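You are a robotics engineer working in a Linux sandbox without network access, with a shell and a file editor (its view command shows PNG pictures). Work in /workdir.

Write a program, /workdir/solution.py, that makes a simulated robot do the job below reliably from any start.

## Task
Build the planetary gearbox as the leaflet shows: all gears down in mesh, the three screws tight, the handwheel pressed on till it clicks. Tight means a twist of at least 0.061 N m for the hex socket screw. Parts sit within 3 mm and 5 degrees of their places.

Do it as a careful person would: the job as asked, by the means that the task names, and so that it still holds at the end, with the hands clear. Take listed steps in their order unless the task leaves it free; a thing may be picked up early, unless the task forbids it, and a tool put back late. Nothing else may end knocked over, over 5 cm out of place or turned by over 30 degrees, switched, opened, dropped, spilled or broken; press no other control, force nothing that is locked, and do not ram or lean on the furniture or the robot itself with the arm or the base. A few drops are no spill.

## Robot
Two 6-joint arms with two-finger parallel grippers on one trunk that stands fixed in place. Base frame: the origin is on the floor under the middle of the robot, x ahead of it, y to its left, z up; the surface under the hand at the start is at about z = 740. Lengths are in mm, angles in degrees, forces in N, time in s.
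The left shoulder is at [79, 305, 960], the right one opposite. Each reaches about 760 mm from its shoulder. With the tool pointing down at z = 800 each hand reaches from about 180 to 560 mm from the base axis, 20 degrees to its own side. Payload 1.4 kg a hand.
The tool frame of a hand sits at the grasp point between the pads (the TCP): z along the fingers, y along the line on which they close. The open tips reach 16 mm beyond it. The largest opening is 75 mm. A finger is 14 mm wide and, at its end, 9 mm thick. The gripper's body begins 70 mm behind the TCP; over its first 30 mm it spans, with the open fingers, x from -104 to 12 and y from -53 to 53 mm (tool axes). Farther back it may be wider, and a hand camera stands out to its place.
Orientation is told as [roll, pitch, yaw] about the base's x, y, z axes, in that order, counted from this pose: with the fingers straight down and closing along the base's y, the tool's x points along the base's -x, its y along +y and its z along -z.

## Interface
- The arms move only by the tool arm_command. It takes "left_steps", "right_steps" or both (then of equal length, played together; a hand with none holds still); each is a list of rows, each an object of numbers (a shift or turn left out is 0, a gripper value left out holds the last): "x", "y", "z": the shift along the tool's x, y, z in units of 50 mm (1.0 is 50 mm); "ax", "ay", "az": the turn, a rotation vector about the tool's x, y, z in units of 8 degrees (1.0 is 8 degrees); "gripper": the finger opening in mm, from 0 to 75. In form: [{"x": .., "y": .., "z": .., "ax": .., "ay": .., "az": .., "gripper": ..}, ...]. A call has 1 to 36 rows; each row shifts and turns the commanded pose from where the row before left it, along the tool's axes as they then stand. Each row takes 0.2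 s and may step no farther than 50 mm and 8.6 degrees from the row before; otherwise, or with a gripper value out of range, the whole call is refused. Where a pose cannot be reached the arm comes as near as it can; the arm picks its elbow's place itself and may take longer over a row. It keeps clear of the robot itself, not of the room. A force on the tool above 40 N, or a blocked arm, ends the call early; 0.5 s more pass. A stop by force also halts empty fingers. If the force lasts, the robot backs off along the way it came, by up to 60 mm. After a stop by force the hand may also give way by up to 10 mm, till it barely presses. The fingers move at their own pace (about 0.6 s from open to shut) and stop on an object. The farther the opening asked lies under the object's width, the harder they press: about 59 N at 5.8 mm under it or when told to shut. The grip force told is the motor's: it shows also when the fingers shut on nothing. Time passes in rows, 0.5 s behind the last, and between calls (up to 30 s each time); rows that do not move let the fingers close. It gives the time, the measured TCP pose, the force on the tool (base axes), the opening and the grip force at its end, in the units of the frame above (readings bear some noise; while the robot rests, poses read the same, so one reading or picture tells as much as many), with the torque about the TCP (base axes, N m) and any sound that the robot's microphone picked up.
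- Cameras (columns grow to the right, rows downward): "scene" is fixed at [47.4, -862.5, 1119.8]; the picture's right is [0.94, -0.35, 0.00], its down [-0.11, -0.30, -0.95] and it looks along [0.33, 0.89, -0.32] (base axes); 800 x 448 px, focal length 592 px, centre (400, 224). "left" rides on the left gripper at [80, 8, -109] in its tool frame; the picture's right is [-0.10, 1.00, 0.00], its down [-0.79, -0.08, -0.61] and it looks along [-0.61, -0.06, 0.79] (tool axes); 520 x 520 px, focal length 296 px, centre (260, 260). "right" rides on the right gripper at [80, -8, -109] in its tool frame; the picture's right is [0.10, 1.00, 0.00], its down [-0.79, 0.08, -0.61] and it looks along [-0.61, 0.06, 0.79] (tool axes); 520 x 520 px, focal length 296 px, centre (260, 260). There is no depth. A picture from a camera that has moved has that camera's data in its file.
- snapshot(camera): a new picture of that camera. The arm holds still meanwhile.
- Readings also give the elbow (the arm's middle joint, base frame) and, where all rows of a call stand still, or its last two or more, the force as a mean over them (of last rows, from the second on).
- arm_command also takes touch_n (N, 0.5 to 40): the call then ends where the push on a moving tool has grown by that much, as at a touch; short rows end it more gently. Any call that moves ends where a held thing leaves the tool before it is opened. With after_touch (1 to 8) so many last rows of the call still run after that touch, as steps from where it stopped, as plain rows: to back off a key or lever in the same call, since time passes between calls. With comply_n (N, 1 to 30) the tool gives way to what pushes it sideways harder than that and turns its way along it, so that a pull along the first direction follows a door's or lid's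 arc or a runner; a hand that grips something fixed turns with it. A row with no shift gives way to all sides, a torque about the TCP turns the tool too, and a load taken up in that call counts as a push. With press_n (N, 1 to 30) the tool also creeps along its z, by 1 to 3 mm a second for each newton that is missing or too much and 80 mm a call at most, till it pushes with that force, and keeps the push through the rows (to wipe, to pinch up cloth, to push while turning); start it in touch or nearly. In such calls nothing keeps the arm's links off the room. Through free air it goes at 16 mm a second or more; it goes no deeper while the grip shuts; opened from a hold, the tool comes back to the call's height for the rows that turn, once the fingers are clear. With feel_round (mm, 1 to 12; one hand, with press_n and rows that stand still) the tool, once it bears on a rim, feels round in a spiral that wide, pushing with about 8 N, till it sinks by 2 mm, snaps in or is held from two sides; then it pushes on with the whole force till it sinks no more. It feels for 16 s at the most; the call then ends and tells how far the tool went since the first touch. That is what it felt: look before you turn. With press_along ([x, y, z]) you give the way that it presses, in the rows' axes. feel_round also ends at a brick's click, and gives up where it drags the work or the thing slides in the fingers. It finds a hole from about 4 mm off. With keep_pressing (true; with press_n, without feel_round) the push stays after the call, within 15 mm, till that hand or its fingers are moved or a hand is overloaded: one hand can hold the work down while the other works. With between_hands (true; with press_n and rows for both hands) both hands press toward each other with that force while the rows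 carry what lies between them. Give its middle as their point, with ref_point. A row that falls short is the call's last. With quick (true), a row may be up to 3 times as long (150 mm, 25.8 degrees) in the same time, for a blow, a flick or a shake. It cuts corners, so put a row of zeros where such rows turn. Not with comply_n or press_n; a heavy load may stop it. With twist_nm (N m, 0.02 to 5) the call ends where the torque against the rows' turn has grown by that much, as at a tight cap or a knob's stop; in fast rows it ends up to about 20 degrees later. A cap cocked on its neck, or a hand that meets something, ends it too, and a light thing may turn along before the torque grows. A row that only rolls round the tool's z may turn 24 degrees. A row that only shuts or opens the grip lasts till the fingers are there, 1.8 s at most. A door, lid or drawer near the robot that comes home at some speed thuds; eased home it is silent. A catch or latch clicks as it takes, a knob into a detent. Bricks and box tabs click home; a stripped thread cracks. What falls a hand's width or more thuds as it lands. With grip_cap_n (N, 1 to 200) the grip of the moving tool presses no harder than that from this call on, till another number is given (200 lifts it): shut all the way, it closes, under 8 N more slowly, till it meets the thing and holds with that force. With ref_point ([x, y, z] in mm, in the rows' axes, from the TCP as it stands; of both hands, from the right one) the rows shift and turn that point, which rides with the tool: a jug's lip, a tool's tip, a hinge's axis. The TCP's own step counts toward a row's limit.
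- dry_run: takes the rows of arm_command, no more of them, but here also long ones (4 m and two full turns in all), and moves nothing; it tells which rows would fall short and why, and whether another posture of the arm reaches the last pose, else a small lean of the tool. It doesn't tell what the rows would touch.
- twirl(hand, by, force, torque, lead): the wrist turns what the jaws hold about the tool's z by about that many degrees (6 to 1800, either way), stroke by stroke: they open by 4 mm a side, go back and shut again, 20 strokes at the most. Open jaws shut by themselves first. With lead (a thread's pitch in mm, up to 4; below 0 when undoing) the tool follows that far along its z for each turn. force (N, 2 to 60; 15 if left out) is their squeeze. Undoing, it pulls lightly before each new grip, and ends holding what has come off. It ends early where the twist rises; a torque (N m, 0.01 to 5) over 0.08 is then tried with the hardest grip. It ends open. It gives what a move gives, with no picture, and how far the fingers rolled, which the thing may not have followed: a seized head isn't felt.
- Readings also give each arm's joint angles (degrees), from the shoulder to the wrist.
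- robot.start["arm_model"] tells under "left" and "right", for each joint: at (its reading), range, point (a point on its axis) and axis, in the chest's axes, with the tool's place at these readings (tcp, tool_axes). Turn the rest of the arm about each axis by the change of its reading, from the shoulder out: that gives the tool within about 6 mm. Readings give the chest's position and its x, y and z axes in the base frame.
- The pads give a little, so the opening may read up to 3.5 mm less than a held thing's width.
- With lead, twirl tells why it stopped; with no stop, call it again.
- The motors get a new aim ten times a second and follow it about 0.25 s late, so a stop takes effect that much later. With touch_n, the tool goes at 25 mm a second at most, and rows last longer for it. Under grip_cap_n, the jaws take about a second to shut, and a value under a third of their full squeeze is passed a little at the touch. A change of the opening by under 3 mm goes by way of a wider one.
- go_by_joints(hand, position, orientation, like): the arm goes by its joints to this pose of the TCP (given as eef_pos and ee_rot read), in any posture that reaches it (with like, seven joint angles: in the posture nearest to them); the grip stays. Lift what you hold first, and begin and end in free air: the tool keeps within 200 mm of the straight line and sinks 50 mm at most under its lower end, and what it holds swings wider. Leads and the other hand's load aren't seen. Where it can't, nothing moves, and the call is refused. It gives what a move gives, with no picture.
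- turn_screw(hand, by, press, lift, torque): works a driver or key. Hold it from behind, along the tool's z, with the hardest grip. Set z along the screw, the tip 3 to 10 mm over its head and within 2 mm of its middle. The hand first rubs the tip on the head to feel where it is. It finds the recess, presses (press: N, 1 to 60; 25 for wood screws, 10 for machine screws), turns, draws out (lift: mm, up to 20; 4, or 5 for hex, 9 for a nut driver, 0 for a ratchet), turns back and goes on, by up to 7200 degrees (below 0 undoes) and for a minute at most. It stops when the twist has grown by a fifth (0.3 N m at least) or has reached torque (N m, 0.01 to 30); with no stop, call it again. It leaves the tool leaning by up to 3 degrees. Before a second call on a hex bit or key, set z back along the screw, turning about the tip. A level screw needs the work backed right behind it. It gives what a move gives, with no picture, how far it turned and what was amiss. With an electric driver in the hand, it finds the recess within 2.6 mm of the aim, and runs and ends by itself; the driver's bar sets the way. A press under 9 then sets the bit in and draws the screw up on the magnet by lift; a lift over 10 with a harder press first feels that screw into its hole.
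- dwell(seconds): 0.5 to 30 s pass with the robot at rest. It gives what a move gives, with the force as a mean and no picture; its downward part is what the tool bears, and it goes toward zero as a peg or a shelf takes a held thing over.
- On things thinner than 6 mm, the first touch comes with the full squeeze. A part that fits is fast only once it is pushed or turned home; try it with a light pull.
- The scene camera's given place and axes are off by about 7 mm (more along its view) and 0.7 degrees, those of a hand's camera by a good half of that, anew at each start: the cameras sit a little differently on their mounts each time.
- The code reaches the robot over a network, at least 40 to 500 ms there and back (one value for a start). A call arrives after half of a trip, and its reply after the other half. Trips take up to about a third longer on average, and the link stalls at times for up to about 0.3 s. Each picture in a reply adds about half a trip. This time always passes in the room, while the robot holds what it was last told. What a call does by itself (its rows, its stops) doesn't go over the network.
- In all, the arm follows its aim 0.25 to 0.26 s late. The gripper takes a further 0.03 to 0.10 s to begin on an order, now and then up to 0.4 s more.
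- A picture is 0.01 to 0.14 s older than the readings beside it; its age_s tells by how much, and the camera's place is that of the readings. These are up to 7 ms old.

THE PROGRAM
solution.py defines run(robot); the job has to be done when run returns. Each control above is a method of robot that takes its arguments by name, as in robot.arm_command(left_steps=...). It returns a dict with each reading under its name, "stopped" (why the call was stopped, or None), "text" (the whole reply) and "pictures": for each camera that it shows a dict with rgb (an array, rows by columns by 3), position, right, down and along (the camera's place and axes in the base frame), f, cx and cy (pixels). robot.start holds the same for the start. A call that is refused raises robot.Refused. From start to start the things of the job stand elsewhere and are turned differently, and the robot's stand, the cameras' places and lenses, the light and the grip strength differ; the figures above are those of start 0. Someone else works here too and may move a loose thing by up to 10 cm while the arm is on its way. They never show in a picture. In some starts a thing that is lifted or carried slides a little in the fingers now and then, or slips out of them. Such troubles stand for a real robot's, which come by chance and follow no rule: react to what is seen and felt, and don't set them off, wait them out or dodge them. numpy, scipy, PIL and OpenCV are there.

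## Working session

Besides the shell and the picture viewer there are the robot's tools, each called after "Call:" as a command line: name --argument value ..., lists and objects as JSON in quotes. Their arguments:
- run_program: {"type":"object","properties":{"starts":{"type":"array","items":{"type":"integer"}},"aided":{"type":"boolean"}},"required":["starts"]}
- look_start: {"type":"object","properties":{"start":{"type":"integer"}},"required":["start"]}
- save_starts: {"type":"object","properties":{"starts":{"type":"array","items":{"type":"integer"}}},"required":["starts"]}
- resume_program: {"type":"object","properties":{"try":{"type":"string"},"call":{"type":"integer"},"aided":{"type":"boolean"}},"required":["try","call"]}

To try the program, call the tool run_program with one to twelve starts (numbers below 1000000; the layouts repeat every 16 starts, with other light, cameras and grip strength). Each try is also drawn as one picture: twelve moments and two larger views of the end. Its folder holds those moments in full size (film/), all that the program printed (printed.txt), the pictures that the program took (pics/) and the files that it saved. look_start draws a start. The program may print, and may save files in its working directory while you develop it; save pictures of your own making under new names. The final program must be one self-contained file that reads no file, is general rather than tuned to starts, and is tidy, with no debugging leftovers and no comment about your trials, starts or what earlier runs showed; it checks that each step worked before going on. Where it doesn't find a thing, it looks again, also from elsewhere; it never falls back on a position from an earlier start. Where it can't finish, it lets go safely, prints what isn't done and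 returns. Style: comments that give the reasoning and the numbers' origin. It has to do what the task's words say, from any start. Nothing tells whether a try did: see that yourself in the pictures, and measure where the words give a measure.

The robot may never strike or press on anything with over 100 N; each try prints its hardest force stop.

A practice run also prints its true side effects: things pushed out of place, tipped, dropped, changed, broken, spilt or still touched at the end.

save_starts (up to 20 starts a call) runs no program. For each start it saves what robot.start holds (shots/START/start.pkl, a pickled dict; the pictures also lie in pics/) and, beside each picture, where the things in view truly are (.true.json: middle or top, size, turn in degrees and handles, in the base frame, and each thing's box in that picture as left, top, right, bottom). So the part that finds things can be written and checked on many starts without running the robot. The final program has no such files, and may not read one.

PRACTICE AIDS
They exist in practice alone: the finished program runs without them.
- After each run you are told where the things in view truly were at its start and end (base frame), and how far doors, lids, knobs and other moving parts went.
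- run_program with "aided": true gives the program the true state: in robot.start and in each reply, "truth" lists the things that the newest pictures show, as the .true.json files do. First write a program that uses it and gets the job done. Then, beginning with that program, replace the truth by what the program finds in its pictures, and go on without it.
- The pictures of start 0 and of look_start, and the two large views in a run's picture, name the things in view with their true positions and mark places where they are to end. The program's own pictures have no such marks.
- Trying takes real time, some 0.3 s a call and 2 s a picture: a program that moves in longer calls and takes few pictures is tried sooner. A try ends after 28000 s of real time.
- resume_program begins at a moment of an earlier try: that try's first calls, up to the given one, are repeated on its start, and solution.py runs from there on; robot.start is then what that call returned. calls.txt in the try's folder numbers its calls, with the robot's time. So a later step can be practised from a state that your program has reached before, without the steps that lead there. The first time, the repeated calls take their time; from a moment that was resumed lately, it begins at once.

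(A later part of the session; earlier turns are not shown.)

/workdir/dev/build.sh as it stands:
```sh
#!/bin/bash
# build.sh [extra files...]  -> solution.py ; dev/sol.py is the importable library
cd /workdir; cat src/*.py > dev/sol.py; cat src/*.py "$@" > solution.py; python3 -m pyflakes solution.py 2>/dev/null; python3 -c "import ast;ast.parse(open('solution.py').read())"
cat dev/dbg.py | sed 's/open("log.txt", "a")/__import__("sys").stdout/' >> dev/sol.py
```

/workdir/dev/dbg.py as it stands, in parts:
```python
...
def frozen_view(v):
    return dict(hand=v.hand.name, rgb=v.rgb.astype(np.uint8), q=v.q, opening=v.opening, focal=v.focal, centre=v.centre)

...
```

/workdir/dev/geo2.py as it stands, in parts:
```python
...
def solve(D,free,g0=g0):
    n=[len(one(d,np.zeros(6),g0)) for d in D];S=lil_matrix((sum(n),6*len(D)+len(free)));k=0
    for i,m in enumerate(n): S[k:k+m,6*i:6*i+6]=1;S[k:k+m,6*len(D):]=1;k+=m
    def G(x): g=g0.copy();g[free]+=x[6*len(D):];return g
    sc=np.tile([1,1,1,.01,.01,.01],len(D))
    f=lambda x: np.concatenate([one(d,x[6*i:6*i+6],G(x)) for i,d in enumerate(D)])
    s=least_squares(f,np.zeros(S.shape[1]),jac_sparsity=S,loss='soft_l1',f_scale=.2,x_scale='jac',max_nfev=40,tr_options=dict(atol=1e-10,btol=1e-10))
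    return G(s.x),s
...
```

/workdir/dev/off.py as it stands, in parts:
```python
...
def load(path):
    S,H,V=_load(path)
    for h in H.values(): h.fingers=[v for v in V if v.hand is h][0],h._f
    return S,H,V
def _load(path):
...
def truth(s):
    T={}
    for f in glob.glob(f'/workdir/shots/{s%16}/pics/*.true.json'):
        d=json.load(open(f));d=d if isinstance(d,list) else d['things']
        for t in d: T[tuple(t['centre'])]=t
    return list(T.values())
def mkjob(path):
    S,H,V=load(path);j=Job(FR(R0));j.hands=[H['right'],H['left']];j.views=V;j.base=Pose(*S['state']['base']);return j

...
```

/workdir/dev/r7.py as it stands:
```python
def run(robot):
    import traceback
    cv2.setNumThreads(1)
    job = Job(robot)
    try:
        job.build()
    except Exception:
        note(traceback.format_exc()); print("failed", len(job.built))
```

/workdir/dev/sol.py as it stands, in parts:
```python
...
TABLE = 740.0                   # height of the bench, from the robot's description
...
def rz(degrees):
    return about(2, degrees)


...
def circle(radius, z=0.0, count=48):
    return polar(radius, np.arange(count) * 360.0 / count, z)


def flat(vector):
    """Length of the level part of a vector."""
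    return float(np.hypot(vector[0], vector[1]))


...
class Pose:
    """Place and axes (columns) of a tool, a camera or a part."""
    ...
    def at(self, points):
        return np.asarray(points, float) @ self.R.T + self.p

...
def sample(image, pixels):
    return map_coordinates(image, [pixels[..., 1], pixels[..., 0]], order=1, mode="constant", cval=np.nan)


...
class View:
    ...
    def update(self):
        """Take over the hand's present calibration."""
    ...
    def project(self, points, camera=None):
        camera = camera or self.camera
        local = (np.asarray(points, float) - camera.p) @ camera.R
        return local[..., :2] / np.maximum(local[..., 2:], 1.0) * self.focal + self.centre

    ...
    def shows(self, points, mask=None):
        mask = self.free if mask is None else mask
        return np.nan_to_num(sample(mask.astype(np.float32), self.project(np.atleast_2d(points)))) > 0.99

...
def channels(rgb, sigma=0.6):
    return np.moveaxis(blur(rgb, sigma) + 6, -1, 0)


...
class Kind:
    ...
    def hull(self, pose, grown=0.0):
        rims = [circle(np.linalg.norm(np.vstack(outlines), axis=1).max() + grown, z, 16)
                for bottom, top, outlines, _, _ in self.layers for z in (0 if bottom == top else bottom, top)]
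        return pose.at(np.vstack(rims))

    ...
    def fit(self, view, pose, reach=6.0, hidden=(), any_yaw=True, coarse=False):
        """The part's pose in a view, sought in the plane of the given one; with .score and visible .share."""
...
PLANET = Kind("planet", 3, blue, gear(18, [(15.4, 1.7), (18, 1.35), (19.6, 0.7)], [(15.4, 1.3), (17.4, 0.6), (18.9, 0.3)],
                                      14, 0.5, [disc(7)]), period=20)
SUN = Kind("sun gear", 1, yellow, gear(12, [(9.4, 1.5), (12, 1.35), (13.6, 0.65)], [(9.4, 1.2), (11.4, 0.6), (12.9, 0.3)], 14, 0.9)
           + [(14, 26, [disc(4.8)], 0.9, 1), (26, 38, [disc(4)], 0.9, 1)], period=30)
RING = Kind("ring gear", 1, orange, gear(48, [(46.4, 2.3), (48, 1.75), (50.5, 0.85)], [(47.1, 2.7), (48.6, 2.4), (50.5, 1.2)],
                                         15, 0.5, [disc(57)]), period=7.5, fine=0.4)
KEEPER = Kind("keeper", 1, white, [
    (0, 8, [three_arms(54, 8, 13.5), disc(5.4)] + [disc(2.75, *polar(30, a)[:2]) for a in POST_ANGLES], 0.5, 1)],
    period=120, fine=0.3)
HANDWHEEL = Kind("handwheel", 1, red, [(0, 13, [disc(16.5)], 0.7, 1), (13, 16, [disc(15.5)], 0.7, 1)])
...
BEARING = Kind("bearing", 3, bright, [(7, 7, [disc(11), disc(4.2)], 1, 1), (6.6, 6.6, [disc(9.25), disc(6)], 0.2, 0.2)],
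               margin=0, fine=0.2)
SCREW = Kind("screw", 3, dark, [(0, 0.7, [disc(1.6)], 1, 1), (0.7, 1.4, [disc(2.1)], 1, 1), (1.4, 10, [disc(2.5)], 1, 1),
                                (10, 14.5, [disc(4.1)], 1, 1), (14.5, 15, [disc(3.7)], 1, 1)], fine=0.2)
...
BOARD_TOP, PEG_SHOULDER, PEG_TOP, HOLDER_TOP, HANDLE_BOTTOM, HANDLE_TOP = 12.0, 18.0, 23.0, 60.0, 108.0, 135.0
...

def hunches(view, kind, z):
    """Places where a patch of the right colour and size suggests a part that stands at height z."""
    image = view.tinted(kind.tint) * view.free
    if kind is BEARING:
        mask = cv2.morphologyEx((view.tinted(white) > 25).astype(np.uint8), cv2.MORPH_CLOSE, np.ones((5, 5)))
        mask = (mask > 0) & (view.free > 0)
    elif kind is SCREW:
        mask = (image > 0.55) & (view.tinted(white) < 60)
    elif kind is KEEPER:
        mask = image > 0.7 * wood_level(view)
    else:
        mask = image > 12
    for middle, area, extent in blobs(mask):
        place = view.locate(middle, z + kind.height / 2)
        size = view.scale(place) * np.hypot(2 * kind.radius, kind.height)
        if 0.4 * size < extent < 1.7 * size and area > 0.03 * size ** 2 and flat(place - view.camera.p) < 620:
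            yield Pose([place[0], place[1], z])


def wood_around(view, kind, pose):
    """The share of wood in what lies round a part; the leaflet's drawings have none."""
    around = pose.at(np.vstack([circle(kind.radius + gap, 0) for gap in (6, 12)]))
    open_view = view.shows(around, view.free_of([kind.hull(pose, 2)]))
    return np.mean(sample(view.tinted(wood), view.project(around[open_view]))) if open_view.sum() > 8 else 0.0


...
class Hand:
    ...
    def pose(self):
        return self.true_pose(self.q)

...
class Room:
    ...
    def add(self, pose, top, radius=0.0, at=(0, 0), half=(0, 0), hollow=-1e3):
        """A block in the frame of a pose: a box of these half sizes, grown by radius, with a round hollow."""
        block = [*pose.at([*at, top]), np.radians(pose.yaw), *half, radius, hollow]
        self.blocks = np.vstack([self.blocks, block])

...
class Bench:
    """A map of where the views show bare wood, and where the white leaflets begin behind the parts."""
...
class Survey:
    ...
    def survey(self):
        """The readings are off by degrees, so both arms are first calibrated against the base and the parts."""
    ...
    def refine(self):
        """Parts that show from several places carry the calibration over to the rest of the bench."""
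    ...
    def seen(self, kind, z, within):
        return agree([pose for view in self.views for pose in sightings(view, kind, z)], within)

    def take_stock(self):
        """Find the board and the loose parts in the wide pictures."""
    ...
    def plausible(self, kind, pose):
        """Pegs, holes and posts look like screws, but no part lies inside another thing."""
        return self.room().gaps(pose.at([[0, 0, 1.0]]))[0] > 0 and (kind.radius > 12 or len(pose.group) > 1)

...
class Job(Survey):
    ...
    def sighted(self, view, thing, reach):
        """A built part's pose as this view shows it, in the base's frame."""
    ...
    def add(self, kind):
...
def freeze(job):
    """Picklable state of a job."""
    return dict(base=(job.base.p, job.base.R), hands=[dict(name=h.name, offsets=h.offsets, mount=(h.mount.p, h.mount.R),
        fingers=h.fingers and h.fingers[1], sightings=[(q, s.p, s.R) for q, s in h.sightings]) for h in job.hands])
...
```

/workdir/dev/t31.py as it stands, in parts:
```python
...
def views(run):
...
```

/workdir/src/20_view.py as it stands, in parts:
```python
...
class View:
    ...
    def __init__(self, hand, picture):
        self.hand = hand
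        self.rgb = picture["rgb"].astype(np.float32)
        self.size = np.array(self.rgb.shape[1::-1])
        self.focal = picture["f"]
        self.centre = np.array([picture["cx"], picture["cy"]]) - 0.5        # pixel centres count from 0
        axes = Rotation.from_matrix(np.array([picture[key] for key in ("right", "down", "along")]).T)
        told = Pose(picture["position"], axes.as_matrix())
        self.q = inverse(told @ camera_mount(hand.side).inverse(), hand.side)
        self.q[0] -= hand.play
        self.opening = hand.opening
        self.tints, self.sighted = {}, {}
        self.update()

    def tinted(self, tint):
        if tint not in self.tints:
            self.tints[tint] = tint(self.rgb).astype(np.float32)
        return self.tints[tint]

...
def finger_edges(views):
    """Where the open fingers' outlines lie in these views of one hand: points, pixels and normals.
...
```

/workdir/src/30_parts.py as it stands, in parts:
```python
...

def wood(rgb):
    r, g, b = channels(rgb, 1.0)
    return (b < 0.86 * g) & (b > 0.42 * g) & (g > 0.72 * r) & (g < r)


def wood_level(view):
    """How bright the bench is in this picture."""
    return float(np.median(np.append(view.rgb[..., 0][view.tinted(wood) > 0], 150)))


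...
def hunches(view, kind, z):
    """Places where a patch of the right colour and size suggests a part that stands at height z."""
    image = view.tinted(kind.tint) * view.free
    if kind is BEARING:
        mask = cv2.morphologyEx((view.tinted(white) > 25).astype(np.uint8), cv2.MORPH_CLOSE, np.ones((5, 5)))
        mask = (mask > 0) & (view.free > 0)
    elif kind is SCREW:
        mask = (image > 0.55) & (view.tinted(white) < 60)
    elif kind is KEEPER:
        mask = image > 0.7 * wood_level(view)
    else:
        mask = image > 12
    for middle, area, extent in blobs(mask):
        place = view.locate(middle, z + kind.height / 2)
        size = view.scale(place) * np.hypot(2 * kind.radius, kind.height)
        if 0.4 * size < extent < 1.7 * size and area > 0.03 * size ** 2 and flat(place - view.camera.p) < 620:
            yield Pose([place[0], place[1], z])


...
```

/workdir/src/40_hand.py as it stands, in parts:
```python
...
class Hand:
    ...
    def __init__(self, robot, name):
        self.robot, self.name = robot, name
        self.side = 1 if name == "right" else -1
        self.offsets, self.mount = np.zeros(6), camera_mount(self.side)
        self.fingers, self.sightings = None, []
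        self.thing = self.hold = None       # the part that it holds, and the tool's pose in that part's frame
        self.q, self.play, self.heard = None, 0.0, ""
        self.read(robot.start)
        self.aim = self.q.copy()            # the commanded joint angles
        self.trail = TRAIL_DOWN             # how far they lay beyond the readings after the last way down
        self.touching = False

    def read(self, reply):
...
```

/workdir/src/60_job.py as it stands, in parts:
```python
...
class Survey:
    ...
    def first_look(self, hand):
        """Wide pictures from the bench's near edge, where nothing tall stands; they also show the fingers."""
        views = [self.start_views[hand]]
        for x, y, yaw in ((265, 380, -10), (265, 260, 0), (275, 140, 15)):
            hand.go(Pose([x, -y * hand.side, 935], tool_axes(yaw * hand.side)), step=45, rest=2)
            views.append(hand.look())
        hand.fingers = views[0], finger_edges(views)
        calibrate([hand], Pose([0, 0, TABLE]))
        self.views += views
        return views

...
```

View /workdir/view/a.png

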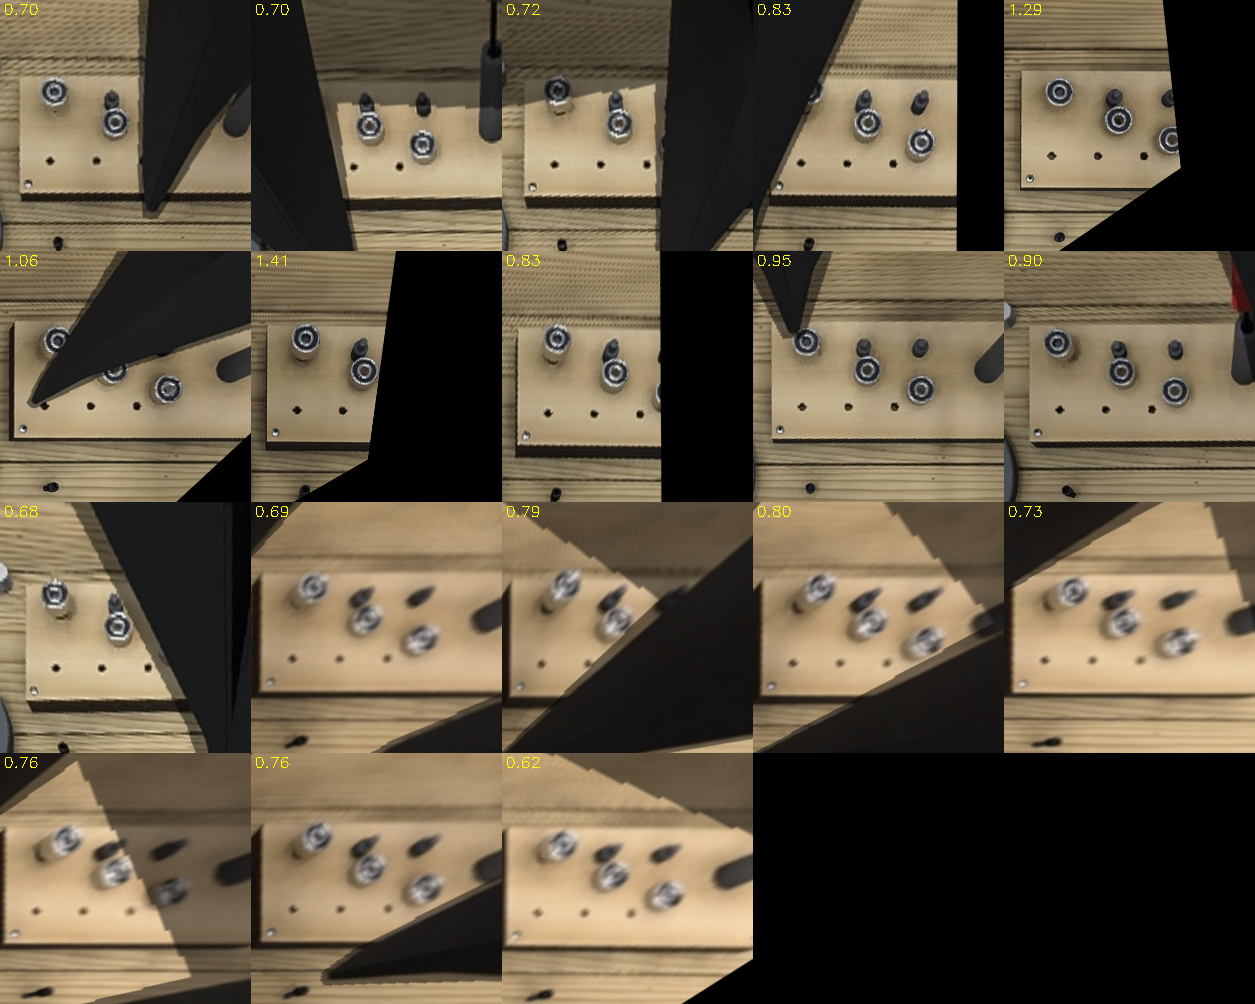

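```bash
cd /workdir/dev && cat > t34.py <<'EOF'
from off import *
runs=sorted(os.path.basename(os.path.dirname(f)) for f in glob.glob('/workdir/runs/*/survey.pkl')) if (os:=__import__('os')) else 0
for run in runs:
    S,H,V=load(f'/workdir/runs/{run}/survey.pkl');b=Pose(*S['state']['base']);s=run
    for h in H.values():
        W=[];G=[];B=[]
        for v in V:
            if v.hand is not h: continue
            pts=b.at(np.vstack([circle(r,10) for r in (45,50,55)]));ok=v.shows(pts)
            if ok.sum()>30: B.append([np.median(sample(v.rgb[...,c],v.project(pts[ok]))) for c in range(3)])
            pts=b.at(np.vstack([circle(r,0) for r in (80,90,100,110)]));pts=pts[pts[:,0]>b.p[0]-50];ok=v.shows(pts)
            if ok.sum()>30: W.append([np.median(sample(v.rgb[...,c],v.project(pts[ok]))) for c in range(3)])
            G.append(np.median(v.rgb[cv2.erode(1-v.free,np.ones((15,15)))>0],0))
        W,G,B=[np.median(a,0) for a in (W,G,B)]
        s+=f" | wood {W[1]:.0f} {W[0]/W[1]:.2f} {W[2]/W[1]:.2f} base {B[1]:.0f} {B[0]/B[1]:.2f} {B[2]/B[1]:.2f} grip {G[1]:.0f} {G[0]/G[1]:.2f} {G[2]/G[1]:.2f}"
    print(s)
EOF
python3 t34.py
```

```text
008_start0 | wood 135 1.12 0.71 base 90 0.95 1.00 grip 52 1.00 0.96 | wood 120 1.18 0.73 base 75 0.98 1.01 grip 48 1.04 0.98
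008_start12 | wood 128 1.07 0.72 base 71 0.90 1.04 grip 67 0.93 1.01 | wood 157 1.11 0.73 base 101 0.94 1.03 grip 59 0.98 0.97
008_start25 | wood 138 1.19 0.65 base 97 1.00 0.93 grip 62 1.05 0.85 | wood 150 1.20 0.65 base 92 1.01 0.94 grip 65 1.09 0.83
008_start8 | wood 127 1.17 0.68 base 82 1.00 0.94 grip 49 1.04 0.90 | wood 122 1.16 0.67 base 75 0.99 0.95 grip 45 1.07 0.82
009_start32 | wood 108 1.11 0.73 base 69 0.93 1.04 grip 46 0.99 1.01 | wood 116 1.11 0.76 base 74 0.94 1.06 grip 44 0.98 1.02
009_start33 | wood 145 1.11 0.70 base 97 0.95 0.97 grip 62 0.99 0.93 | wood 155 1.16 0.69 base 100 0.99 0.96 grip 60 1.02 0.93
009_start37 | wood 152 1.11 0.74 base 105 0.95 1.03 grip 68 0.97 0.99 | wood 156 1.08 0.77 base 106 0.91 1.08 grip 66 0.95 1.05
009_start44 | wood 175 1.19 0.71 base 112 1.03 0.98 grip 68 1.07 0.93 | wood 171 1.16 0.74 base 111 0.99 1.03 grip 68 1.04 0.99
019_start38 | wood 137 1.15 0.71 base 86 0.99 0.99 grip 58 1.02 0.94 | wood 132 1.10 0.74 base 87 0.93 1.04 grip 59 0.96 1.00
019_start40 | wood 137 1.20 0.70 base 90 1.03 0.98 grip 66 1.05 0.95 | wood 131 1.17 0.71 base 82 1.00 1.00 grip 62 1.05 0.93
019_start42 | wood 141 1.12 0.75 base 93 0.96 1.06 grip 58 1.00 1.03 | wood 136 1.17 0.72 base 93 0.98 1.03 grip 58 1.02 0.99
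019_start46 | wood 159 1.12 0.73 base 101 0.96 1.02 grip 74 1.00 0.99 | wood 145 1.14 0.72 base 91 0.97 1.02 grip 56 1.02 0.96
021_start49 | wood 148 1.13 0.71 base 96 0.97 1.00 grip 68 1.00 0.96 | wood 137 1.16 0.71 base 90 0.97 1.00 grip 62 1.01 0.97
021_start55 | wood 139 1.12 0.73 base 98 0.96 1.02 grip 70 0.99 0.99 | wood 141 1.15 0.71 base 90 0.99 1.02 grip 59 1.03 0.96
021_start62 | wood 174 1.16 0.73 base 111 1.00 1.00 grip 74 1.03 0.94 | wood 152 1.16 0.71 base 96 1.00 1.00 grip 60 1.04 0.95
022_start59 | wood 135 1.15 0.71 base 91 0.97 1.00 grip 70 0.99 0.96 | wood 137 1.13 0.72 base 88 0.95 1.04 grip 58 1.00 0.97
022_start65 | wood 141 1.12 0.76 base 91 0.96 1.06 grip 66 0.98 1.02 | wood 123 1.11 0.76 base 80 0.95 1.08 grip 52 0.99 1.03
022_start68 | wood 139 1.15 0.77 base 90 0.97 1.06 grip 64 1.02 1.02 | wood 126 1.14 0.75 base 74 0.97 1.07 grip 62 1.00 1.03
022_start71 | wood 142 1.15 0.73 base 100 0.98 1.04 grip 62 1.02 1.01 | wood 124 1.16 0.72 base 81 0.98 1.04 grip 55 1.03 0.98
023_start80 | wood 137 1.15 0.71 base 87 0.99 1.00 grip 61 1.03 0.96 | wood 121 1.20 0.70 base 76 1.02 0.97 grip 47 1.07 0.94
023_start81 | wood 127 1.24 0.69 base 84 1.06 0.98 grip 52 1.12 0.93 | wood 121 1.22 0.69 base 77 1.03 0.98 grip 54 1.07 0.94
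023_start83 | wood 146 1.11 0.76 base 99 0.94 1.07 grip 61 1.01 1.03 | wood 136 1.19 0.73 base 92 1.01 1.03 grip 51 1.06 0.97
023_start87 | wood 124 1.18 0.70 base 83 1.01 0.98 grip 53 1.08 0.94 | wood 130 1.24 0.65 base 83 1.06 0.94 grip 49 1.12 0.90
025_start103 | wood 143 1.15 0.71 base 99 0.98 1.02 grip 56 1.02 1.00 | wood 137 1.17 0.71 base 97 0.99 0.98 grip 52 1.04 0.94
025_start105 | wood 131 1.12 0.76 base 87 0.95 1.07 grip 58 0.99 1.03 | wood 131 1.18 0.73 base 82 0.99 1.05 grip 54 1.05 1.00
025_start98 | wood 137 1.17 0.71 base 88 1.00 0.99 grip 68 1.03 0.96 | wood 125 1.12 0.72 base 76 0.95 1.03 grip 54 0.99 0.98
025_start99 | wood 158 1.14 0.72 base 108 0.97 1.00 grip 70 1.02 0.94 | wood 143 1.14 0.70 base 99 0.97 0.98 grip 59 1.03 0.93
```

```bash
cd /workdir && python3 - <<'EOF'
import re
p='src/20_view.py';s=open(p).read()
s=s.replace('''        self.rgb = picture["rgb"].astype(np.float32)
''','''        self.rgb = picture["rgb"] * hand.gains
''')
s=s.replace('''    def tinted(self, tint):''','''    def balance(self, gains):
        self.rgb, self.tints = self.rgb * gains, {}

    def tinted(self, tint):''')
open(p,'w').write(s)
p='src/40_hand.py';s=open(p).read()
s=s.replace('''        self.fingers, self.sightings = None, []
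''','''        self.fingers, self.sightings = None, []
        self.gains = np.ones(3, np.float32)     # they take out its camera's colour cast
''')
open(p,'w').write(s)
p='src/30_parts.py';s=open(p).read()
s=s.replace('''def wood_level(view):''','''def wood_gains(views):
    """The factors on a camera's channels that give the bench its usual colour."""
    pixels = np.vstack([view.rgb[view.tinted(wood) * view.free > 0] for view in views] + [[WOOD]])
    return (WOOD / np.median(pixels, 0)).astype(np.float32)


def wood_level(view):''')
s=s.replace('''def wood(rgb):''','''WOOD = np.array([155.0, 135.0, 96.0])       # the bench's colour, as a mean over many cameras and lights


def wood(rgb):''')
open(p,'w').write(s)
p='src/60_job.py';s=open(p).read()
s=s.replace('''        hand.fingers = views[0], finger_edges(views)
''','''        hand.gains = wood_gains(views)
        for view in views:
            view.balance(hand.gains)
        hand.fingers = views[0], finger_edges(views)
''')
open(p,'w').write(s)
p='dev/off.py';s=open(p).read()
s=s.replace('''    for h in H.values(): h.fingers=[v for v in V if v.hand is h][0],h._f
''','''    for h in H.values():
        own=[v for v in V if v.hand is h];h.fingers=own[0],h._f
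        h.gains=wood_gains(own[:4])
        for v in own: v.balance(h.gains)
''')
open(p,'w').write(s)
p='dev/dbg.py';s=open(p).read()
s=s.replace('rgb=v.rgb.astype(np.uint8)','rgb=np.clip(np.rint(v.rgb),0,255).astype(np.uint8)')
open(p,'w').write(s)
EOF
dev/build.sh dev/dbg.py dev/r7.py; cd dev; python3 t34.py | awk '{print $1,$4,$5,$6,"|",$8,$9,$10,"|",$17,$18,$19}' | head -30 | cut -c1-80 | paste - -; python3 -c "
from off import *
for t in truth(2): print(t)
" | cut -c1-200 | head -5
```

```text
008_start0 134 1.14 0.70 | 89 0.97 0.99 | 127 1.16 0.72	008_start12 147 1.14 0.71 | 81 0.96 1.03 | 141 1.13 0.71
008_start25 145 1.15 0.72 | 101 0.97 1.03 | 130 1.16 0.70	008_start8 137 1.14 0.72 | 88 0.97 1.01 | 132 1.15 0.72
009_start32 135 1.12 0.70 | 86 0.95 1.00 | 129 1.14 0.73	009_start33 129 1.14 0.72 | 86 0.98 0.99 | 135 1.16 0.71
009_start37 137 1.14 0.72 | 95 0.98 0.99 | 131 1.15 0.71	009_start44 147 1.13 0.72 | 94 0.98 0.99 | 141 1.14 0.71
019_start38 130 1.14 0.71 | 82 0.98 1.00 | 121 1.14 0.72	019_start40 134 1.14 0.72 | 88 0.99 1.01 | 134 1.13 0.72
019_start42 137 1.14 0.71 | 90 0.98 1.01 | 135 1.17 0.70	019_start46 134 1.14 0.71 | 86 0.98 0.99 | 135 1.15 0.72
021_start49 132 1.14 0.71 | 86 0.98 0.99 | 118 1.17 0.71	021_start55 133 1.14 0.71 | 94 0.98 0.99 | 129 1.13 0.71
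021_start62 137 1.15 0.72 | 87 0.99 0.99 | 141 1.14 0.71	022_start59 134 1.15 0.72 | 90 0.97 1.02 | 133 1.15 0.71
022_start65 130 1.14 0.71 | 84 0.98 1.00 | 124 1.15 0.72	022_start68 135 1.14 0.73 | 87 0.97 1.01 | 128 1.15 0.71
022_start71 131 1.15 0.70 | 92 0.98 1.00 | 140 1.14 0.70	023_start80 136 1.14 0.70 | 87 0.98 0.99 | 137 1.14 0.72
023_start81 130 1.15 0.70 | 86 0.98 1.00 | 120 1.17 0.72	023_start83 138 1.16 0.70 | 94 0.98 0.99 | 133 1.15 0.71
023_start87 135 1.15 0.72 | 90 0.98 1.01 | 139 1.15 0.71	025_start103 132 1.15 0.69 | 91 0.98 1.00 | 140 1.15 0.72
025_start105 131 1.15 0.70 | 87 0.97 0.99 | 123 1.16 0.69	025_start98 138 1.14 0.72 | 89 0.98 1.01 | 129 1.15 0.71
025_start99 151 1.14 0.72 | 103 0.97 1.00 | 133 1.15 0.71	
{'name': 'gearbox base', 'centre': [445.0, -137.0, 754.0], 'size': [132.0, 132.0, 28.0], 'yaw': -90.0, 'tilt': 0, 'foot_top_z': [740.0, 768.0], 'box': [45, 195, 156, 281]}
{'name': 'ball bearing', 'centre': [492.0, -281.0, 755.0], 'size': [22.0, 22.0, 7.0], 'yaw': -89.0, 'tilt': 0, 'foot_top_z': [752.0, 759.0], 'box': [6, 276, 26, 290]}
{'name': 'planet gear', 'centre': [486.0, 143.0, 747.0], 'size': [39.0, 39.0, 14.0], 'yaw': 76.0, 'tilt': 0, 'foot_top_z': [740.0, 754.0], 'box': [304, 233, 335, 262]}
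{'name': 'ball bearing', 'centre': [534.0, -263.0, 755.0], 'size': [22.0, 22.0, 7.0], 'yaw': -90.0, 'tilt': 0, 'foot_top_z': [752.0, 759.0], 'box': [36, 295, 54, 308]}
{'name': 'planet gear', 'centre': [537.0, 231.0, 747.0], 'size': [39.0, 39.0, 14.0], 'yaw': 169.0, 'tilt': 0, 'foot_top_z': [740.0, 754.0], 'box': [383, 257, 397, 270]}
```

```bash
cd /workdir/dev && ls ../shots | tr '\n' ' ' && cat > ev.py <<'EOF'
from off import *
import os,sol
NAMES={'ball bearing':BEARING,'planet gear':PLANET,'sun gear':SUN,'ring gear':RING,'three-armed keeper':KEEPER,'hex socket screw':SCREW,'handwheel':HANDWHEEL}
def truth_all(s):
    T={}
    for d0 in glob.glob('/workdir/shots/*'):
        if int(os.path.basename(d0))%16!=s%16: continue
        for f in glob.glob(d0+'/pics/*.true.json'):
            d=json.load(open(f));d=d if isinstance(d,list) else d['things']
            for t in d: T[(t['name'],)+tuple(int(round(c/6)) for c in t['centre'][:2])]=t
    out=[]
    for t in T.values():
        if not any(o['name']==t['name'] and flat(np.array(o['centre'])-t['centre'])<5 for o in out): out.append(t)
    return out
RUNS=sorted(os.path.basename(os.path.dirname(f)) for f in glob.glob('/workdir/runs/*/survey.pkl'))
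def refined(run):
    j=mkjob(f'/workdir/runs/{run}/survey.pkl');c=f'/workdir/runs/{run}/refined.pkl'
    if os.path.exists(c):
        st=pickle.load(open(c,'rb'));j.base=Pose(*st['base'])
        for h,d in zip(j.hands,st['hands']): h.offsets,h.mount=d['offsets'],Pose(*d['mount'])
        for v in j.views: v.update()
    else:
        j.refine();pickle.dump(freeze(j),open(c,'wb'))
    j.bench=Bench(j.views)
    T=truth_all(int(run.split('start')[1]));A=[];B=[]
    for t in T:
        k=NAMES.get(t['name'])
        if t['name']=='gearbox base': A.append(t['centre'][:2]);B.append(j.base.p[:2])
        if k in(RING,SUN,PLANET):
            c=min(j.seen(k,TABLE,15)[:k.count],key=lambda p:flat(p.p-t['centre']));A.append(t['centre'][:2]);B.append(c.p[:2])
    A,B=np.array(A),np.array(B);a,b=A-A.mean(0),B-B.mean(0);ang=np.degrees(np.arctan2((a[:,0]*b[:,1]-a[:,1]*b[:,0]).sum(),(a*b).sum()))
    R=rz(ang)[:2,:2];j.true=[]
    for t in T: j.true.append((NAMES.get(t['name'],t['name']),np.array([*(R@(t['centre'][:2]-A.mean(0))+B.mean(0)),t['centre'][2]]),t))
    return j
if __name__=='__main__':
    for s in range(16):
        T=truth_all(s);print(s,[sum(t['name']==n for t in T) for n in NAMES],sorted({t['name'] for t in T}-set(NAMES)-{'gearbox base','tee handle hex key'}))
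EOF
python3 ev.py | cut -c1-220
```

```text
0 1 10 11 12 13 14 15 2 3 4 5 6 7 8 9 0 [3, 3, 1, 1, 1, 3, 1] ['model plinth']
1 [3, 3, 1, 1, 1, 3, 1] ['planetary gearbox leaflet']
2 [3, 3, 1, 1, 1, 2, 1] ['model plinth']
3 [3, 3, 1, 1, 1, 3, 1] ['model plinth']
4 [3, 3, 1, 1, 1, 3, 1] ['planetary gearbox leaflet']
5 [3, 3, 1, 1, 1, 2, 1] ['planetary gearbox leaflet']
6 [3, 3, 1, 1, 1, 3, 1] ['planetary gearbox leaflet']
7 [3, 3, 1, 1, 1, 2, 1] ['planetary gearbox leaflet']
8 [3, 3, 1, 1, 1, 3, 1] ['planetary gearbox leaflet']
9 [3, 3, 1, 1, 1, 3, 1] ['model plinth']
10 [3, 3, 1, 1, 1, 3, 1] ['planetary gearbox leaflet']
11 [3, 3, 1, 1, 1, 3, 1] ['model plinth']
12 [3, 3, 1, 1, 1, 3, 1] ['planetary gearbox leaflet']
13 [3, 3, 1, 1, 1, 3, 1] ['planetary gearbox leaflet']
14 [3, 3, 1, 1, 1, 3, 1] ['planetary gearbox leaflet']
15 [3, 3, 1, 1, 1, 3, 1] ['model plinth']
```

```bash
cd /workdir/dev && cat > t35.py <<'EOF'
from ev import *
from multiprocessing import Pool
def tri(group,kind):
    A=np.zeros((3,3));b=np.zeros(3);L=[]
    for p in group:
        e=p.view.camera.p;d=p.at([0,0,kind.middle])-e;n=np.linalg.norm(d);d/=n;w=1/(1+(n/300)**3)**2
        M=(np.eye(3)-np.outer(d,d));A+=w*M;b+=w*M@e;L.append((M,e))
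    A[2,2]+=1e-3;b[2]+=1e-3*747.5
    x=np.linalg.solve(A,b);return x,np.sqrt(np.linalg.inv(A)[2,2]),np.sqrt(np.mean([np.sum((M@(x-e))**2) for M,e in L]))
def f(run):
    cv2.setNumThreads(1);sol.note=lambda *a:0
    j=refined(run);t=time.time();j.take_stock();out=[f'{run} {time.time()-t:.0f}s']
    chosen=[t.pose.p for t in j.loose if t.kind is SCREW]
    j.loose=[t for t in j.loose if t.kind is not SCREW]
    tr=[(p,t) for k,p,t in j.true if k is SCREW];hit=set()
    for c in j.seen(SCREW,TABLE,11):
        if not j.plausible(SCREW,c): continue
        d=[flat(p-c.p) for p,_ in tr];ok=min(d)<14
        if ok: hit.add(int(np.argmin(d)))
        x,sd,res=tri(c.group,SCREW)
        vis=[v for v in j.views if flat(v.camera.p-c.p)<500 and v.shows(SCREW.hull(c,3)).all()]
        sc=np.array([SCREW.fit(v,c,4,coarse=True).score for v in vis])
        if ok and c.weight>2 and np.median(sc)>.85 and abs(x[2]-747.5)<1.5: continue
        out.append(f"  {'TRUE ' if ok else 'false'}{'*' if any(flat(c.p-p)<3 for p in chosen) else ' '} {c.p[:2].round()} w {c.weight:.2f} n {len(c.group)}/{len(vis)} z {x[2]-747.5:.1f}+-{sd:.1f} res {res:.1f} ncc {np.percentile(sc,[20,50,80]) if len(sc) else 0}")
    for i,(p,t) in enumerate(tr):
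        if i not in hit: out.append(f'  MISSED {p} {t["tilt"]}')
    return '\n'.join(out)
if __name__=='__main__':
    for o in Pool(2).imap(f,sys.argv[1:] or RUNS): print(o,flush=True)
EOF
timeout 570 python3 t35.py > /tmp/t35.txt 2>&1; wc -l /tmp/t35.txt; awk '!/false/ || $5+0>0.5 || $6+0>0.5' /tmp/t35.txt | awk '{ if ($1 ~ /^false/) { for(i=1;i<=NF;i++) if ($i=="w" && $(i+1)<0.6) next } print }' | cut -c1-130 | head -120
```

```text
32 /tmp/t35.txt
008_start0 4s
  TRUE * [461. 118.] w 1.93 n 6/6 z -1.5+-2.6 res 2.1 ncc [0.9  0.91 0.93]
  TRUE * [ 297. -412.] w 1.63 n 5/4 z 0.2+-4.5 res 0.7 ncc [0.92 0.93 0.94]
  false  [411. 390.] w 0.85 n 3/3 z 2.2+-9.3 res 0.4 ncc [0.8  0.91 0.91]
  false  [350. 393.] w 0.75 n 3/3 z 3.1+-8.0 res 0.2 ncc [0.72 0.79 0.86]
multiprocessing.pool.RemoteTraceback: 
"""
Traceback (most recent call last):
  File "/workdir/dev/t35.py", line 12, in f
    j=refined(run);t=time.time();j.take_stock();out=[f'{run} {time.time()-t:.0f}s']
                                 ~~~~~~~~~~~~^^
  File "/workdir/dev/sol.py", line 1438, in take_stock
    raise Trouble("the board with the key was not found")
sol.Trouble: the board with the key was not found
"""

The above exception was the direct cause of the following exception:

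Traceback (most recent call last):
  File "/workdir/dev/t35.py", line 29, in <module>
    for o in Pool(2).imap(f,sys.argv[1:] or RUNS): print(o,flush=True)
             ~~~~~~~~~~~~^^^^^^^^^^^^^^^^^^^^^^^^
sol.Trouble: the board with the key was not found
```

```bash
cd /workdir/dev && sed -i "s/^RUNS=sorted(\(.*\))$/RUNS=[r for r in sorted(\1) if r>'009']/" ev.py && cat > t36.py <<'EOF'
from ev import *
from multiprocessing import Pool
src=open('sol.py').read();F=src[src.index('def hunches'):src.index('def wood_around')]
OLD='(view.tinted(white) > 25)'
VAR={'old':OLD,'a':'(lambda r,g,b:(b>0.8*r)&(r>60))(*channels(view.rgb))','b':'(lambda r,g,b:(b>0.85*r)&(r>60))(*channels(view.rgb))','c':'(lambda r,g,b:(b>0.8*r)&(r>90))(*channels(view.rgb))'}
def f(run):
    cv2.setNumThreads(1);sol.note=lambda *a:0
    j=refined(run);s=run
    tr=[p for k,p,t in j.true if k is BEARING]
    for nm,e in VAR.items():
        exec(F.replace(OLD,e),vars(sol))
        for v in j.views: v.sighted.pop(BEARING,0)
        C=j.seen(BEARING,TABLE+BOARD_TOP,12)
        s+=f' | {nm} '+' '.join(str(sum(len(c.group) for c in C if flat(c.p-p)<14)) for p in tr)+' f%.1f'%max([c.weight for c in C if min(flat(c.p-p) for p in tr)>14]+[0])
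    return s
if __name__=='__main__':
    for o in Pool(2).imap(f,sys.argv[1:] or RUNS): print(o,flush=True)
EOF
timeout 570 python3 t36.py 2>&1 | tail -30
```

```text
009_start32 | old 13 13 10 f0.0 | a 13 13 10 f0.0 | b 13 13 10 f0.0 | c 13 13 10 f0.0
009_start33 | old 7 8 2 f0.0 | a 7 8 3 f0.0 | b 7 8 3 f0.0 | c 7 8 3 f0.0
009_start37 | old 12 10 2 f0.0 | a 13 8 2 f0.0 | b 12 10 2 f0.0 | c 13 9 2 f0.0
009_start44 | old 2 4 2 f0.0 | a 2 6 3 f0.0 | b 2 6 3 f0.0 | c 2 6 3 f0.0
019_start38 | old 15 9 16 f0.0 | a 15 9 16 f0.0 | b 15 9 15 f0.0 | c 15 9 16 f0.0
019_start40 | old 6 11 10 f0.0 | a 8 13 10 f0.0 | b 7 13 10 f0.0 | c 6 13 10 f0.0
019_start42 | old 6 11 5 f0.0 | a 6 11 4 f0.0 | b 6 11 4 f0.0 | c 6 11 4 f0.0
019_start46 | old 10 9 12 f0.0 | a 10 7 12 f0.0 | b 8 7 12 f0.0 | c 10 8 12 f0.0
021_start49 | old 13 12 3 f0.0 | a 14 12 4 f0.0 | b 12 11 4 f0.0 | c 14 12 4 f0.0
021_start55 | old 10 6 5 f0.0 | a 10 6 5 f0.0 | b 10 6 5 f0.0 | c 10 6 5 f0.0
021_start62 | old 10 11 11 f0.0 | a 8 11 11 f0.0 | b 10 9 12 f0.0 | c 8 11 11 f0.0
022_start59 | old 9 5 6 f0.0 | a 9 7 6 f0.0 | b 10 8 6 f0.0 | c 9 7 6 f0.0
022_start65 | old 7 9 3 f0.0 | a 7 10 5 f0.0 | b 8 10 4 f0.0 | c 7 9 4 f0.0
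022_start68 | old 13 9 5 f0.0 | a 14 10 7 f0.0 | b 13 10 7 f0.0 | c 14 10 8 f0.0
022_start71 | old 14 8 7 f0.0 | a 14 8 7 f0.0 | b 14 8 7 f0.0 | c 14 8 7 f0.0
023_start80 | old 14 11 8 f0.0 | a 14 11 9 f0.0 | b 14 11 9 f0.0 | c 14 11 9 f0.0
023_start81 | old 10 11 6 f0.0 | a 10 11 6 f0.0 | b 10 11 6 f0.0 | c 10 11 6 f0.0
023_start83 | old 13 9 3 f0.0 | a 13 9 3 f0.0 | b 13 9 3 f0.0 | c 13 9 3 f0.0
023_start87 | old 10 7 5 f0.0 | a 10 7 5 f0.0 | b 10 7 5 f0.0 | c 10 7 5 f0.0
025_start103 | old 17 12 9 f0.0 | a 17 13 11 f0.0 | b 17 12 10 f0.0 | c 17 12 10 f0.0
025_start105 | old 10 7 6 f0.0 | a 10 9 6 f0.0 | b 10 8 5 f0.0 | c 10 8 6 f0.0
025_start98 | old 7 4 3 f0.0 | a 7 5 3 f0.0 | b 7 6 3 f0.0 | c 7 7 3 f0.0
025_start99 | old 10 7 5 f0.0 | a 11 7 4 f0.0 | b 11 7 5 f0.0 | c 12 7 3 f0.0
```

```bash
cd /workdir && python3 - <<'EOF'
p='src/30_parts.py';s=open(p).read()
s=s.replace('''        mask = cv2.morphologyEx((view.tinted(white) > 25).astype(np.uint8), cv2.MORPH_CLOSE, np.ones((5, 5)))
        mask = (mask > 0) & (view.free > 0)
''','''        r, _, b = channels(view.rgb)
        steel = ((b > 0.8 * r) & (r > 60)).astype(np.uint8)
        mask = cv2.morphologyEx(steel, cv2.MORPH_CLOSE, np.ones((5, 5))) * view.free
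''')
open(p,'w').write(s)
EOF
dev/build.sh dev/dbg.py dev/r7.py; cd dev; timeout 570 python3 t35.py > /tmp/t35.txt 2>&1; wc -l /tmp/t35.txt; cat /tmp/t35.txt | awk '{ if ($1 ~ /^false$/) { for(i=1;i<=NF;i++) if ($i=="w" && $(i+1)<0.6) next } print }' | cut -c1-130 | head -130
```

```text
223 /tmp/t35.txt
009_start32 26s
  TRUE * [ 439. -147.] w 7.37 n 20/17 z -1.8+-1.4 res 1.8 ncc [0.94 0.94 0.95]
  TRUE * [ 301. -413.] w 2.38 n 7/5 z -1.5+-3.9 res 2.0 ncc [0.93 0.95 0.95]
  false  [351. 393.] w 1.07 n 4/4 z 11.1+-4.8 res 0.5 ncc [0.71 0.8  0.89]
  false  [412. 391.] w 0.87 n 4/4 z 2.7+-4.6 res 1.3 ncc [0.69 0.74 0.82]
009_start33 25s
  TRUE * [ 474. -440.] w 2.04 n 6/5 z -3.4+-5.4 res 0.8 ncc [0.92 0.93 0.94]
  false  [383. 362.] w 1.20 n 5/6 z 5.3+-3.4 res 1.7 ncc [0.49 0.65 0.76]
  false  [444. 363.] w 0.86 n 4/5 z 1.7+-4.5 res 1.4 ncc [0.63 0.67 0.82]
  false  [434. 492.] w 0.72 n 4/3 z 4.0+-7.3 res 0.7 ncc [0.66 0.69 0.75]
009_start37 26s
  TRUE * [407.  55.] w 7.61 n 19/19 z -2.5+-1.3 res 1.7 ncc [0.93 0.94 0.95]
  TRUE * [ 469. -134.] w 4.36 n 17/16 z -0.2+-1.5 res 1.7 ncc [0.72 0.8  0.87]
  false* [ 543. -141.] w 3.67 n 12/10 z -2.2+-2.6 res 1.3 ncc [0.92 0.93 0.93]
  false  [410. 453.] w 0.83 n 4/5 z 0.5+-6.1 res 1.5 ncc [0.6  0.72 0.83]
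  false  [349. 453.] w 0.78 n 3/4 z 10.5+-6.0 res 0.6 ncc [0.65 0.77 0.83]
009_start44 22s
  TRUE * [ 450. -187.] w 1.66 n 5/15 z -1.5+-2.0 res 1.4 ncc [0.67 0.71 0.86]
  false  [440. 504.] w 0.78 n 4/4 z 3.4+-5.7 res 0.7 ncc [0.68 0.72 0.83]
  false  [501. 504.] w 0.74 n 4/6 z 2.7+-6.9 res 0.7 ncc [0.6  0.74 0.78]
019_start38 22s
  TRUE * [386.   8.] w 5.23 n 14/10 z -1.6+-1.6 res 1.6 ncc [0.93 0.94 0.95]
  TRUE * [ 534. -241.] w 4.68 n 14/12 z -1.5+-2.5 res 2.0 ncc [0.9  0.93 0.95]
  false* [340. 404.] w 1.05 n 4/4 z 11.2+-4.7 res 0.6 ncc [0.7  0.79 0.88]
  TRUE   [419.  30.] w 0.96 n 7/11 z -9.6+-2.4 res 0.7 ncc [0.46 0.62 0.67]
  false  [401. 404.] w 0.82 n 4/4 z 0.8+-4.5 res 1.3 ncc [0.68 0.73 0.81]
019_start40 21s
  TRUE * [ 464. -217.] w 5.77 n 16/14 z -2.1+-1.8 res 1.5 ncc [0.92 0.94 0.95]
  false  [356. 350.] w 1.68 n 7/7 z 4.3+-3.1 res 2.1 ncc [0.63 0.77 0.9 ]
  false  [296. 351.] w 0.86 n 3/4 z 0.9+-8.5 res 0.9 ncc [0.68 0.78 0.85]
  false  [326. 490.] w 0.69 n 4/4 z 5.6+-6.1 res 0.8 ncc [0.66 0.67 0.71]
  false  [ 428. -302.] w 0.68 n 6/16 z -3.6+-4.7 res 2.6 ncc [0.46 0.53 0.61]
  false  [349. 478.] w 0.67 n 3/3 z -1.1+-7.5 res 0.9 ncc [0.6  0.67 0.75]
019_start42 23s
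  TRUE * [ 332. -239.] w 4.33 n 12/12 z -1.6+-1.7 res 2.3 ncc [0.92 0.93 0.94]
  TRUE * [ 388. -311.] w 1.06 n 4/8 z -4.9+-4.1 res 1.2 ncc [0.67 0.68 0.84]
  false  [393. 443.] w 0.84 n 4/5 z 0.5+-6.0 res 1.2 ncc [0.62 0.71 0.84]
019_start46 25s
  TRUE * [ 554. -281.] w 4.56 n 14/13 z -2.1+-2.6 res 1.5 ncc [0.92 0.93 0.95]
  TRUE * [ 517. -308.] w 4.17 n 17/14 z -1.4+-2.2 res 1.9 ncc [0.82 0.85 0.87]
  false  [427. 391.] w 0.91 n 4/4 z 4.7+-4.6 res 1.8 ncc [0.69 0.77 0.84]
  false  [487. 388.] w 0.73 n 3/3 z 4.2+-6.3 res 1.7 ncc [0.72 0.83 0.9 ]
021_start49 26s
  TRUE * [ 475. -440.] w 2.05 n 6/5 z -3.9+-5.4 res 1.3 ncc [0.92 0.93 0.94]
  false  [384. 361.] w 1.32 n 5/7 z 0.4+-4.0 res 1.5 ncc [0.61 0.74 0.88]
  false  [444. 363.] w 1.02 n 5/5 z 1.3+-4.4 res 1.6 ncc [0.67 0.78 0.85]
  false  [432. 491.] w 0.82 n 4/3 z 1.6+-8.3 res 1.5 ncc [0.63 0.67 0.73]
021_start55 21s
  false* [472.  13.] w 6.16 n 16/14 z -0.6+-1.7 res 2.1 ncc [0.92 0.93 0.95]
  TRUE * [481. 280.] w 4.13 n 12/10 z -2.5+-2.4 res 2.3 ncc [0.89 0.94 0.94]
021_start62 31s
  TRUE * [414. -24.] w 5.80 n 15/13 z -2.2+-1.5 res 1.5 ncc [0.94 0.95 0.96]
  TRUE * [ 519. -306.] w 3.54 n 14/13 z -1.3+-2.5 res 1.8 ncc [0.81 0.84 0.87]
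  false  [424. 393.] w 0.92 n 4/4 z 8.7+-4.7 res 2.1 ncc [0.68 0.77 0.85]
  false  [484. 389.] w 0.71 n 3/3 z 3.2+-6.5 res 1.8 ncc [0.7  0.82 0.89]
022_start59 23s
  TRUE * [ 336. -230.] w 5.22 n 14/12 z -2.1+-1.4 res 2.7 ncc [0.94 0.94 0.95]
  TRUE * [ 583. -225.] w 2.83 n 9/8 z -3.2+-3.1 res 2.5 ncc [0.86 0.94 0.95]
022_start65 28s
  TRUE * [ 475. -440.] w 1.97 n 6/5 z -3.7+-5.6 res 0.9 ncc [0.93 0.94 0.94]
  false  [384. 362.] w 1.23 n 5/5 z 2.1+-3.7 res 1.1 ncc [0.5  0.69 0.8 ]
  false  [444. 364.] w 0.84 n 4/5 z 1.4+-4.8 res 1.4 ncc [0.63 0.66 0.82]
  false  [434. 493.] w 0.69 n 4/3 z 5.5+-7.7 res 0.5 ncc [0.66 0.69 0.74]
  false  [392.  68.] w 0.60 n 6/13 z -8.6+-2.9 res 3.0 ncc [0.47 0.53 0.61]
022_start68 30s
  TRUE * [ 519. -220.] w 4.91 n 14/14 z -2.7+-2.3 res 1.8 ncc [0.92 0.94 0.95]
  TRUE * [444. -47.] w 2.75 n 9/17 z 1.4+-2.2 res 0.9 ncc [0.75 0.81 0.84]
  false  [325. 370.] w 1.18 n 4/5 z 2.0+-5.0 res 1.4 ncc [0.55 0.73 0.93]
  false  [386. 373.] w 1.08 n 5/5 z 2.0+-4.0 res 1.6 ncc [0.6  0.67 0.81]
022_start71 31s
  false* [471.  13.] w 6.18 n 16/14 z -0.4+-1.7 res 2.3 ncc [0.92 0.94 0.94]
  TRUE * [480. 281.] w 3.73 n 11/9 z -2.7+-2.3 res 2.6 ncc [0.85 0.93 0.94]
  TRUE * [550. -78.] w 3.69 n 10/10 z -1.8+-2.3 res 1.7 ncc [0.8  0.93 0.94]
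  false  [537. -91.] w 0.82 n 3/9 z -3.6+-25.9 res 1.2 ncc [0.04 0.15 0.53]
023_start80 28s
  TRUE * [ 440. -145.] w 6.17 n 16/16 z -1.8+-1.6 res 1.7 ncc [0.93 0.94 0.94]
  false  [349. 395.] w 1.11 n 4/3 z 10.6+-4.4 res 0.6 ncc [0.69 0.71 0.84]
  false  [411. 394.] w 0.88 n 4/3 z 2.1+-4.2 res 1.5 ncc [0.66 0.74 0.84]
  false  [384. 535.] w 0.61 n 4/2 z 5.5+-6.4 res 1.1 ncc [0.65 0.68 0.7 ]
023_start81 35s
  TRUE * [ 389. -239.] w 6.64 n 19/17 z -1.6+-1.2 res 1.7 ncc [0.89 0.92 0.93]
  TRUE * [ 477. -440.] w 2.00 n 6/4 z -2.7+-4.5 res 1.5 ncc [0.92 0.93 0.94]
  false  [384. 363.] w 1.25 n 5/5 z 1.9+-3.7 res 1.2 ncc [0.68 0.78 0.93]
  false  [444. 365.] w 0.86 n 4/5 z 1.1+-4.8 res 1.5 ncc [0.63 0.67 0.84]
  false  [434. 493.] w 0.68 n 4/3 z 5.5+-7.7 res 0.7 ncc [0.65 0.68 0.74]
023_start83 34s
  TRUE * [443. 169.] w 8.46 n 22/20 z -1.8+-1.2 res 2.3 ncc [0.92 0.93 0.94]
023_start87 33s
  false* [472.  14.] w 6.80 n 18/16 z -1.3+-1.6 res 2.0 ncc [0.91 0.94 0.94]
  TRUE * [551. -77.] w 4.23 n 12/11 z -2.2+-2.2 res 1.8 ncc [0.93 0.94 0.94]
  TRUE * [481. 282.] w 3.81 n 11/10 z -2.0+-2.3 res 2.8 ncc [0.89 0.93 0.94]
025_start103 34s
  false* [473.  13.] w 6.98 n 19/18 z -0.7+-1.6 res 2.1 ncc [0.92 0.93 0.94]
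  TRUE * [552. -79.] w 3.91 n 12/12 z -2.0+-2.3 res 2.0 ncc [0.92 0.94 0.94]
  TRUE * [482. 281.] w 3.57 n 11/9 z -2.1+-2.3 res 2.8 ncc [0.89 0.93 0.94]
025_start105 24s
  TRUE * [597.  -0.] w 3.25 n 10/6 z -2.0+-2.4 res 2.1 ncc [0.94 0.94 0.95]
  false  [469. 332.] w 1.31 n 5/6 z 2.5+-5.0 res 1.4 ncc [0.73 0.85 0.88]
  false  [529. 328.] w 1.13 n 5/4 z 2.6+-5.7 res 2.3 ncc [0.81 0.85 0.9 ]
  false  [484. 459.] w 0.84 n 4/5 z 8.0+-8.6 res 1.3 ncc [0.6  0.77 0.83]
  false  [528. 457.] w 0.81 n 4/5 z 7.4+-10.1 res 1.5 ncc [0.6  0.78 0.87]
025_start98 23s
  false* [ 408. -422.] w 2.46 n 7/6 z -1.6+-2.8 res 2.5 ncc [0.93 0.94 0.95]
  false* [457. 341.] w 1.45 n 6/5 z 3.0+-4.1 res 2.0 ncc [0.7  0.86 0.88]
  false  [516. 338.] w 1.17 n 5/5 z 2.8+-5.3 res 2.3 ncc [0.77 0.81 0.86]
  false  [515. 467.] w 0.83 n 4/4 z 7.3+-9.6 res 1.3 ncc [0.68 0.83 0.86]
  false  [470. 469.] w 0.80 n 4/5 z 8.6+-8.2 res 2.0 ncc [0.58 0.79 0.81]
  TRUE   [ 655. -384.] w 0.56 n 2/3 z 2.7+-8.9 res 2.4 ncc [0.92 0.92 0.93]
025_start99 24s
  TRUE * [443. 170.] w 8.67 n 23/20 z -1.7+-1.1 res 1.9 ncc [0.93 0.94 0.94]
```

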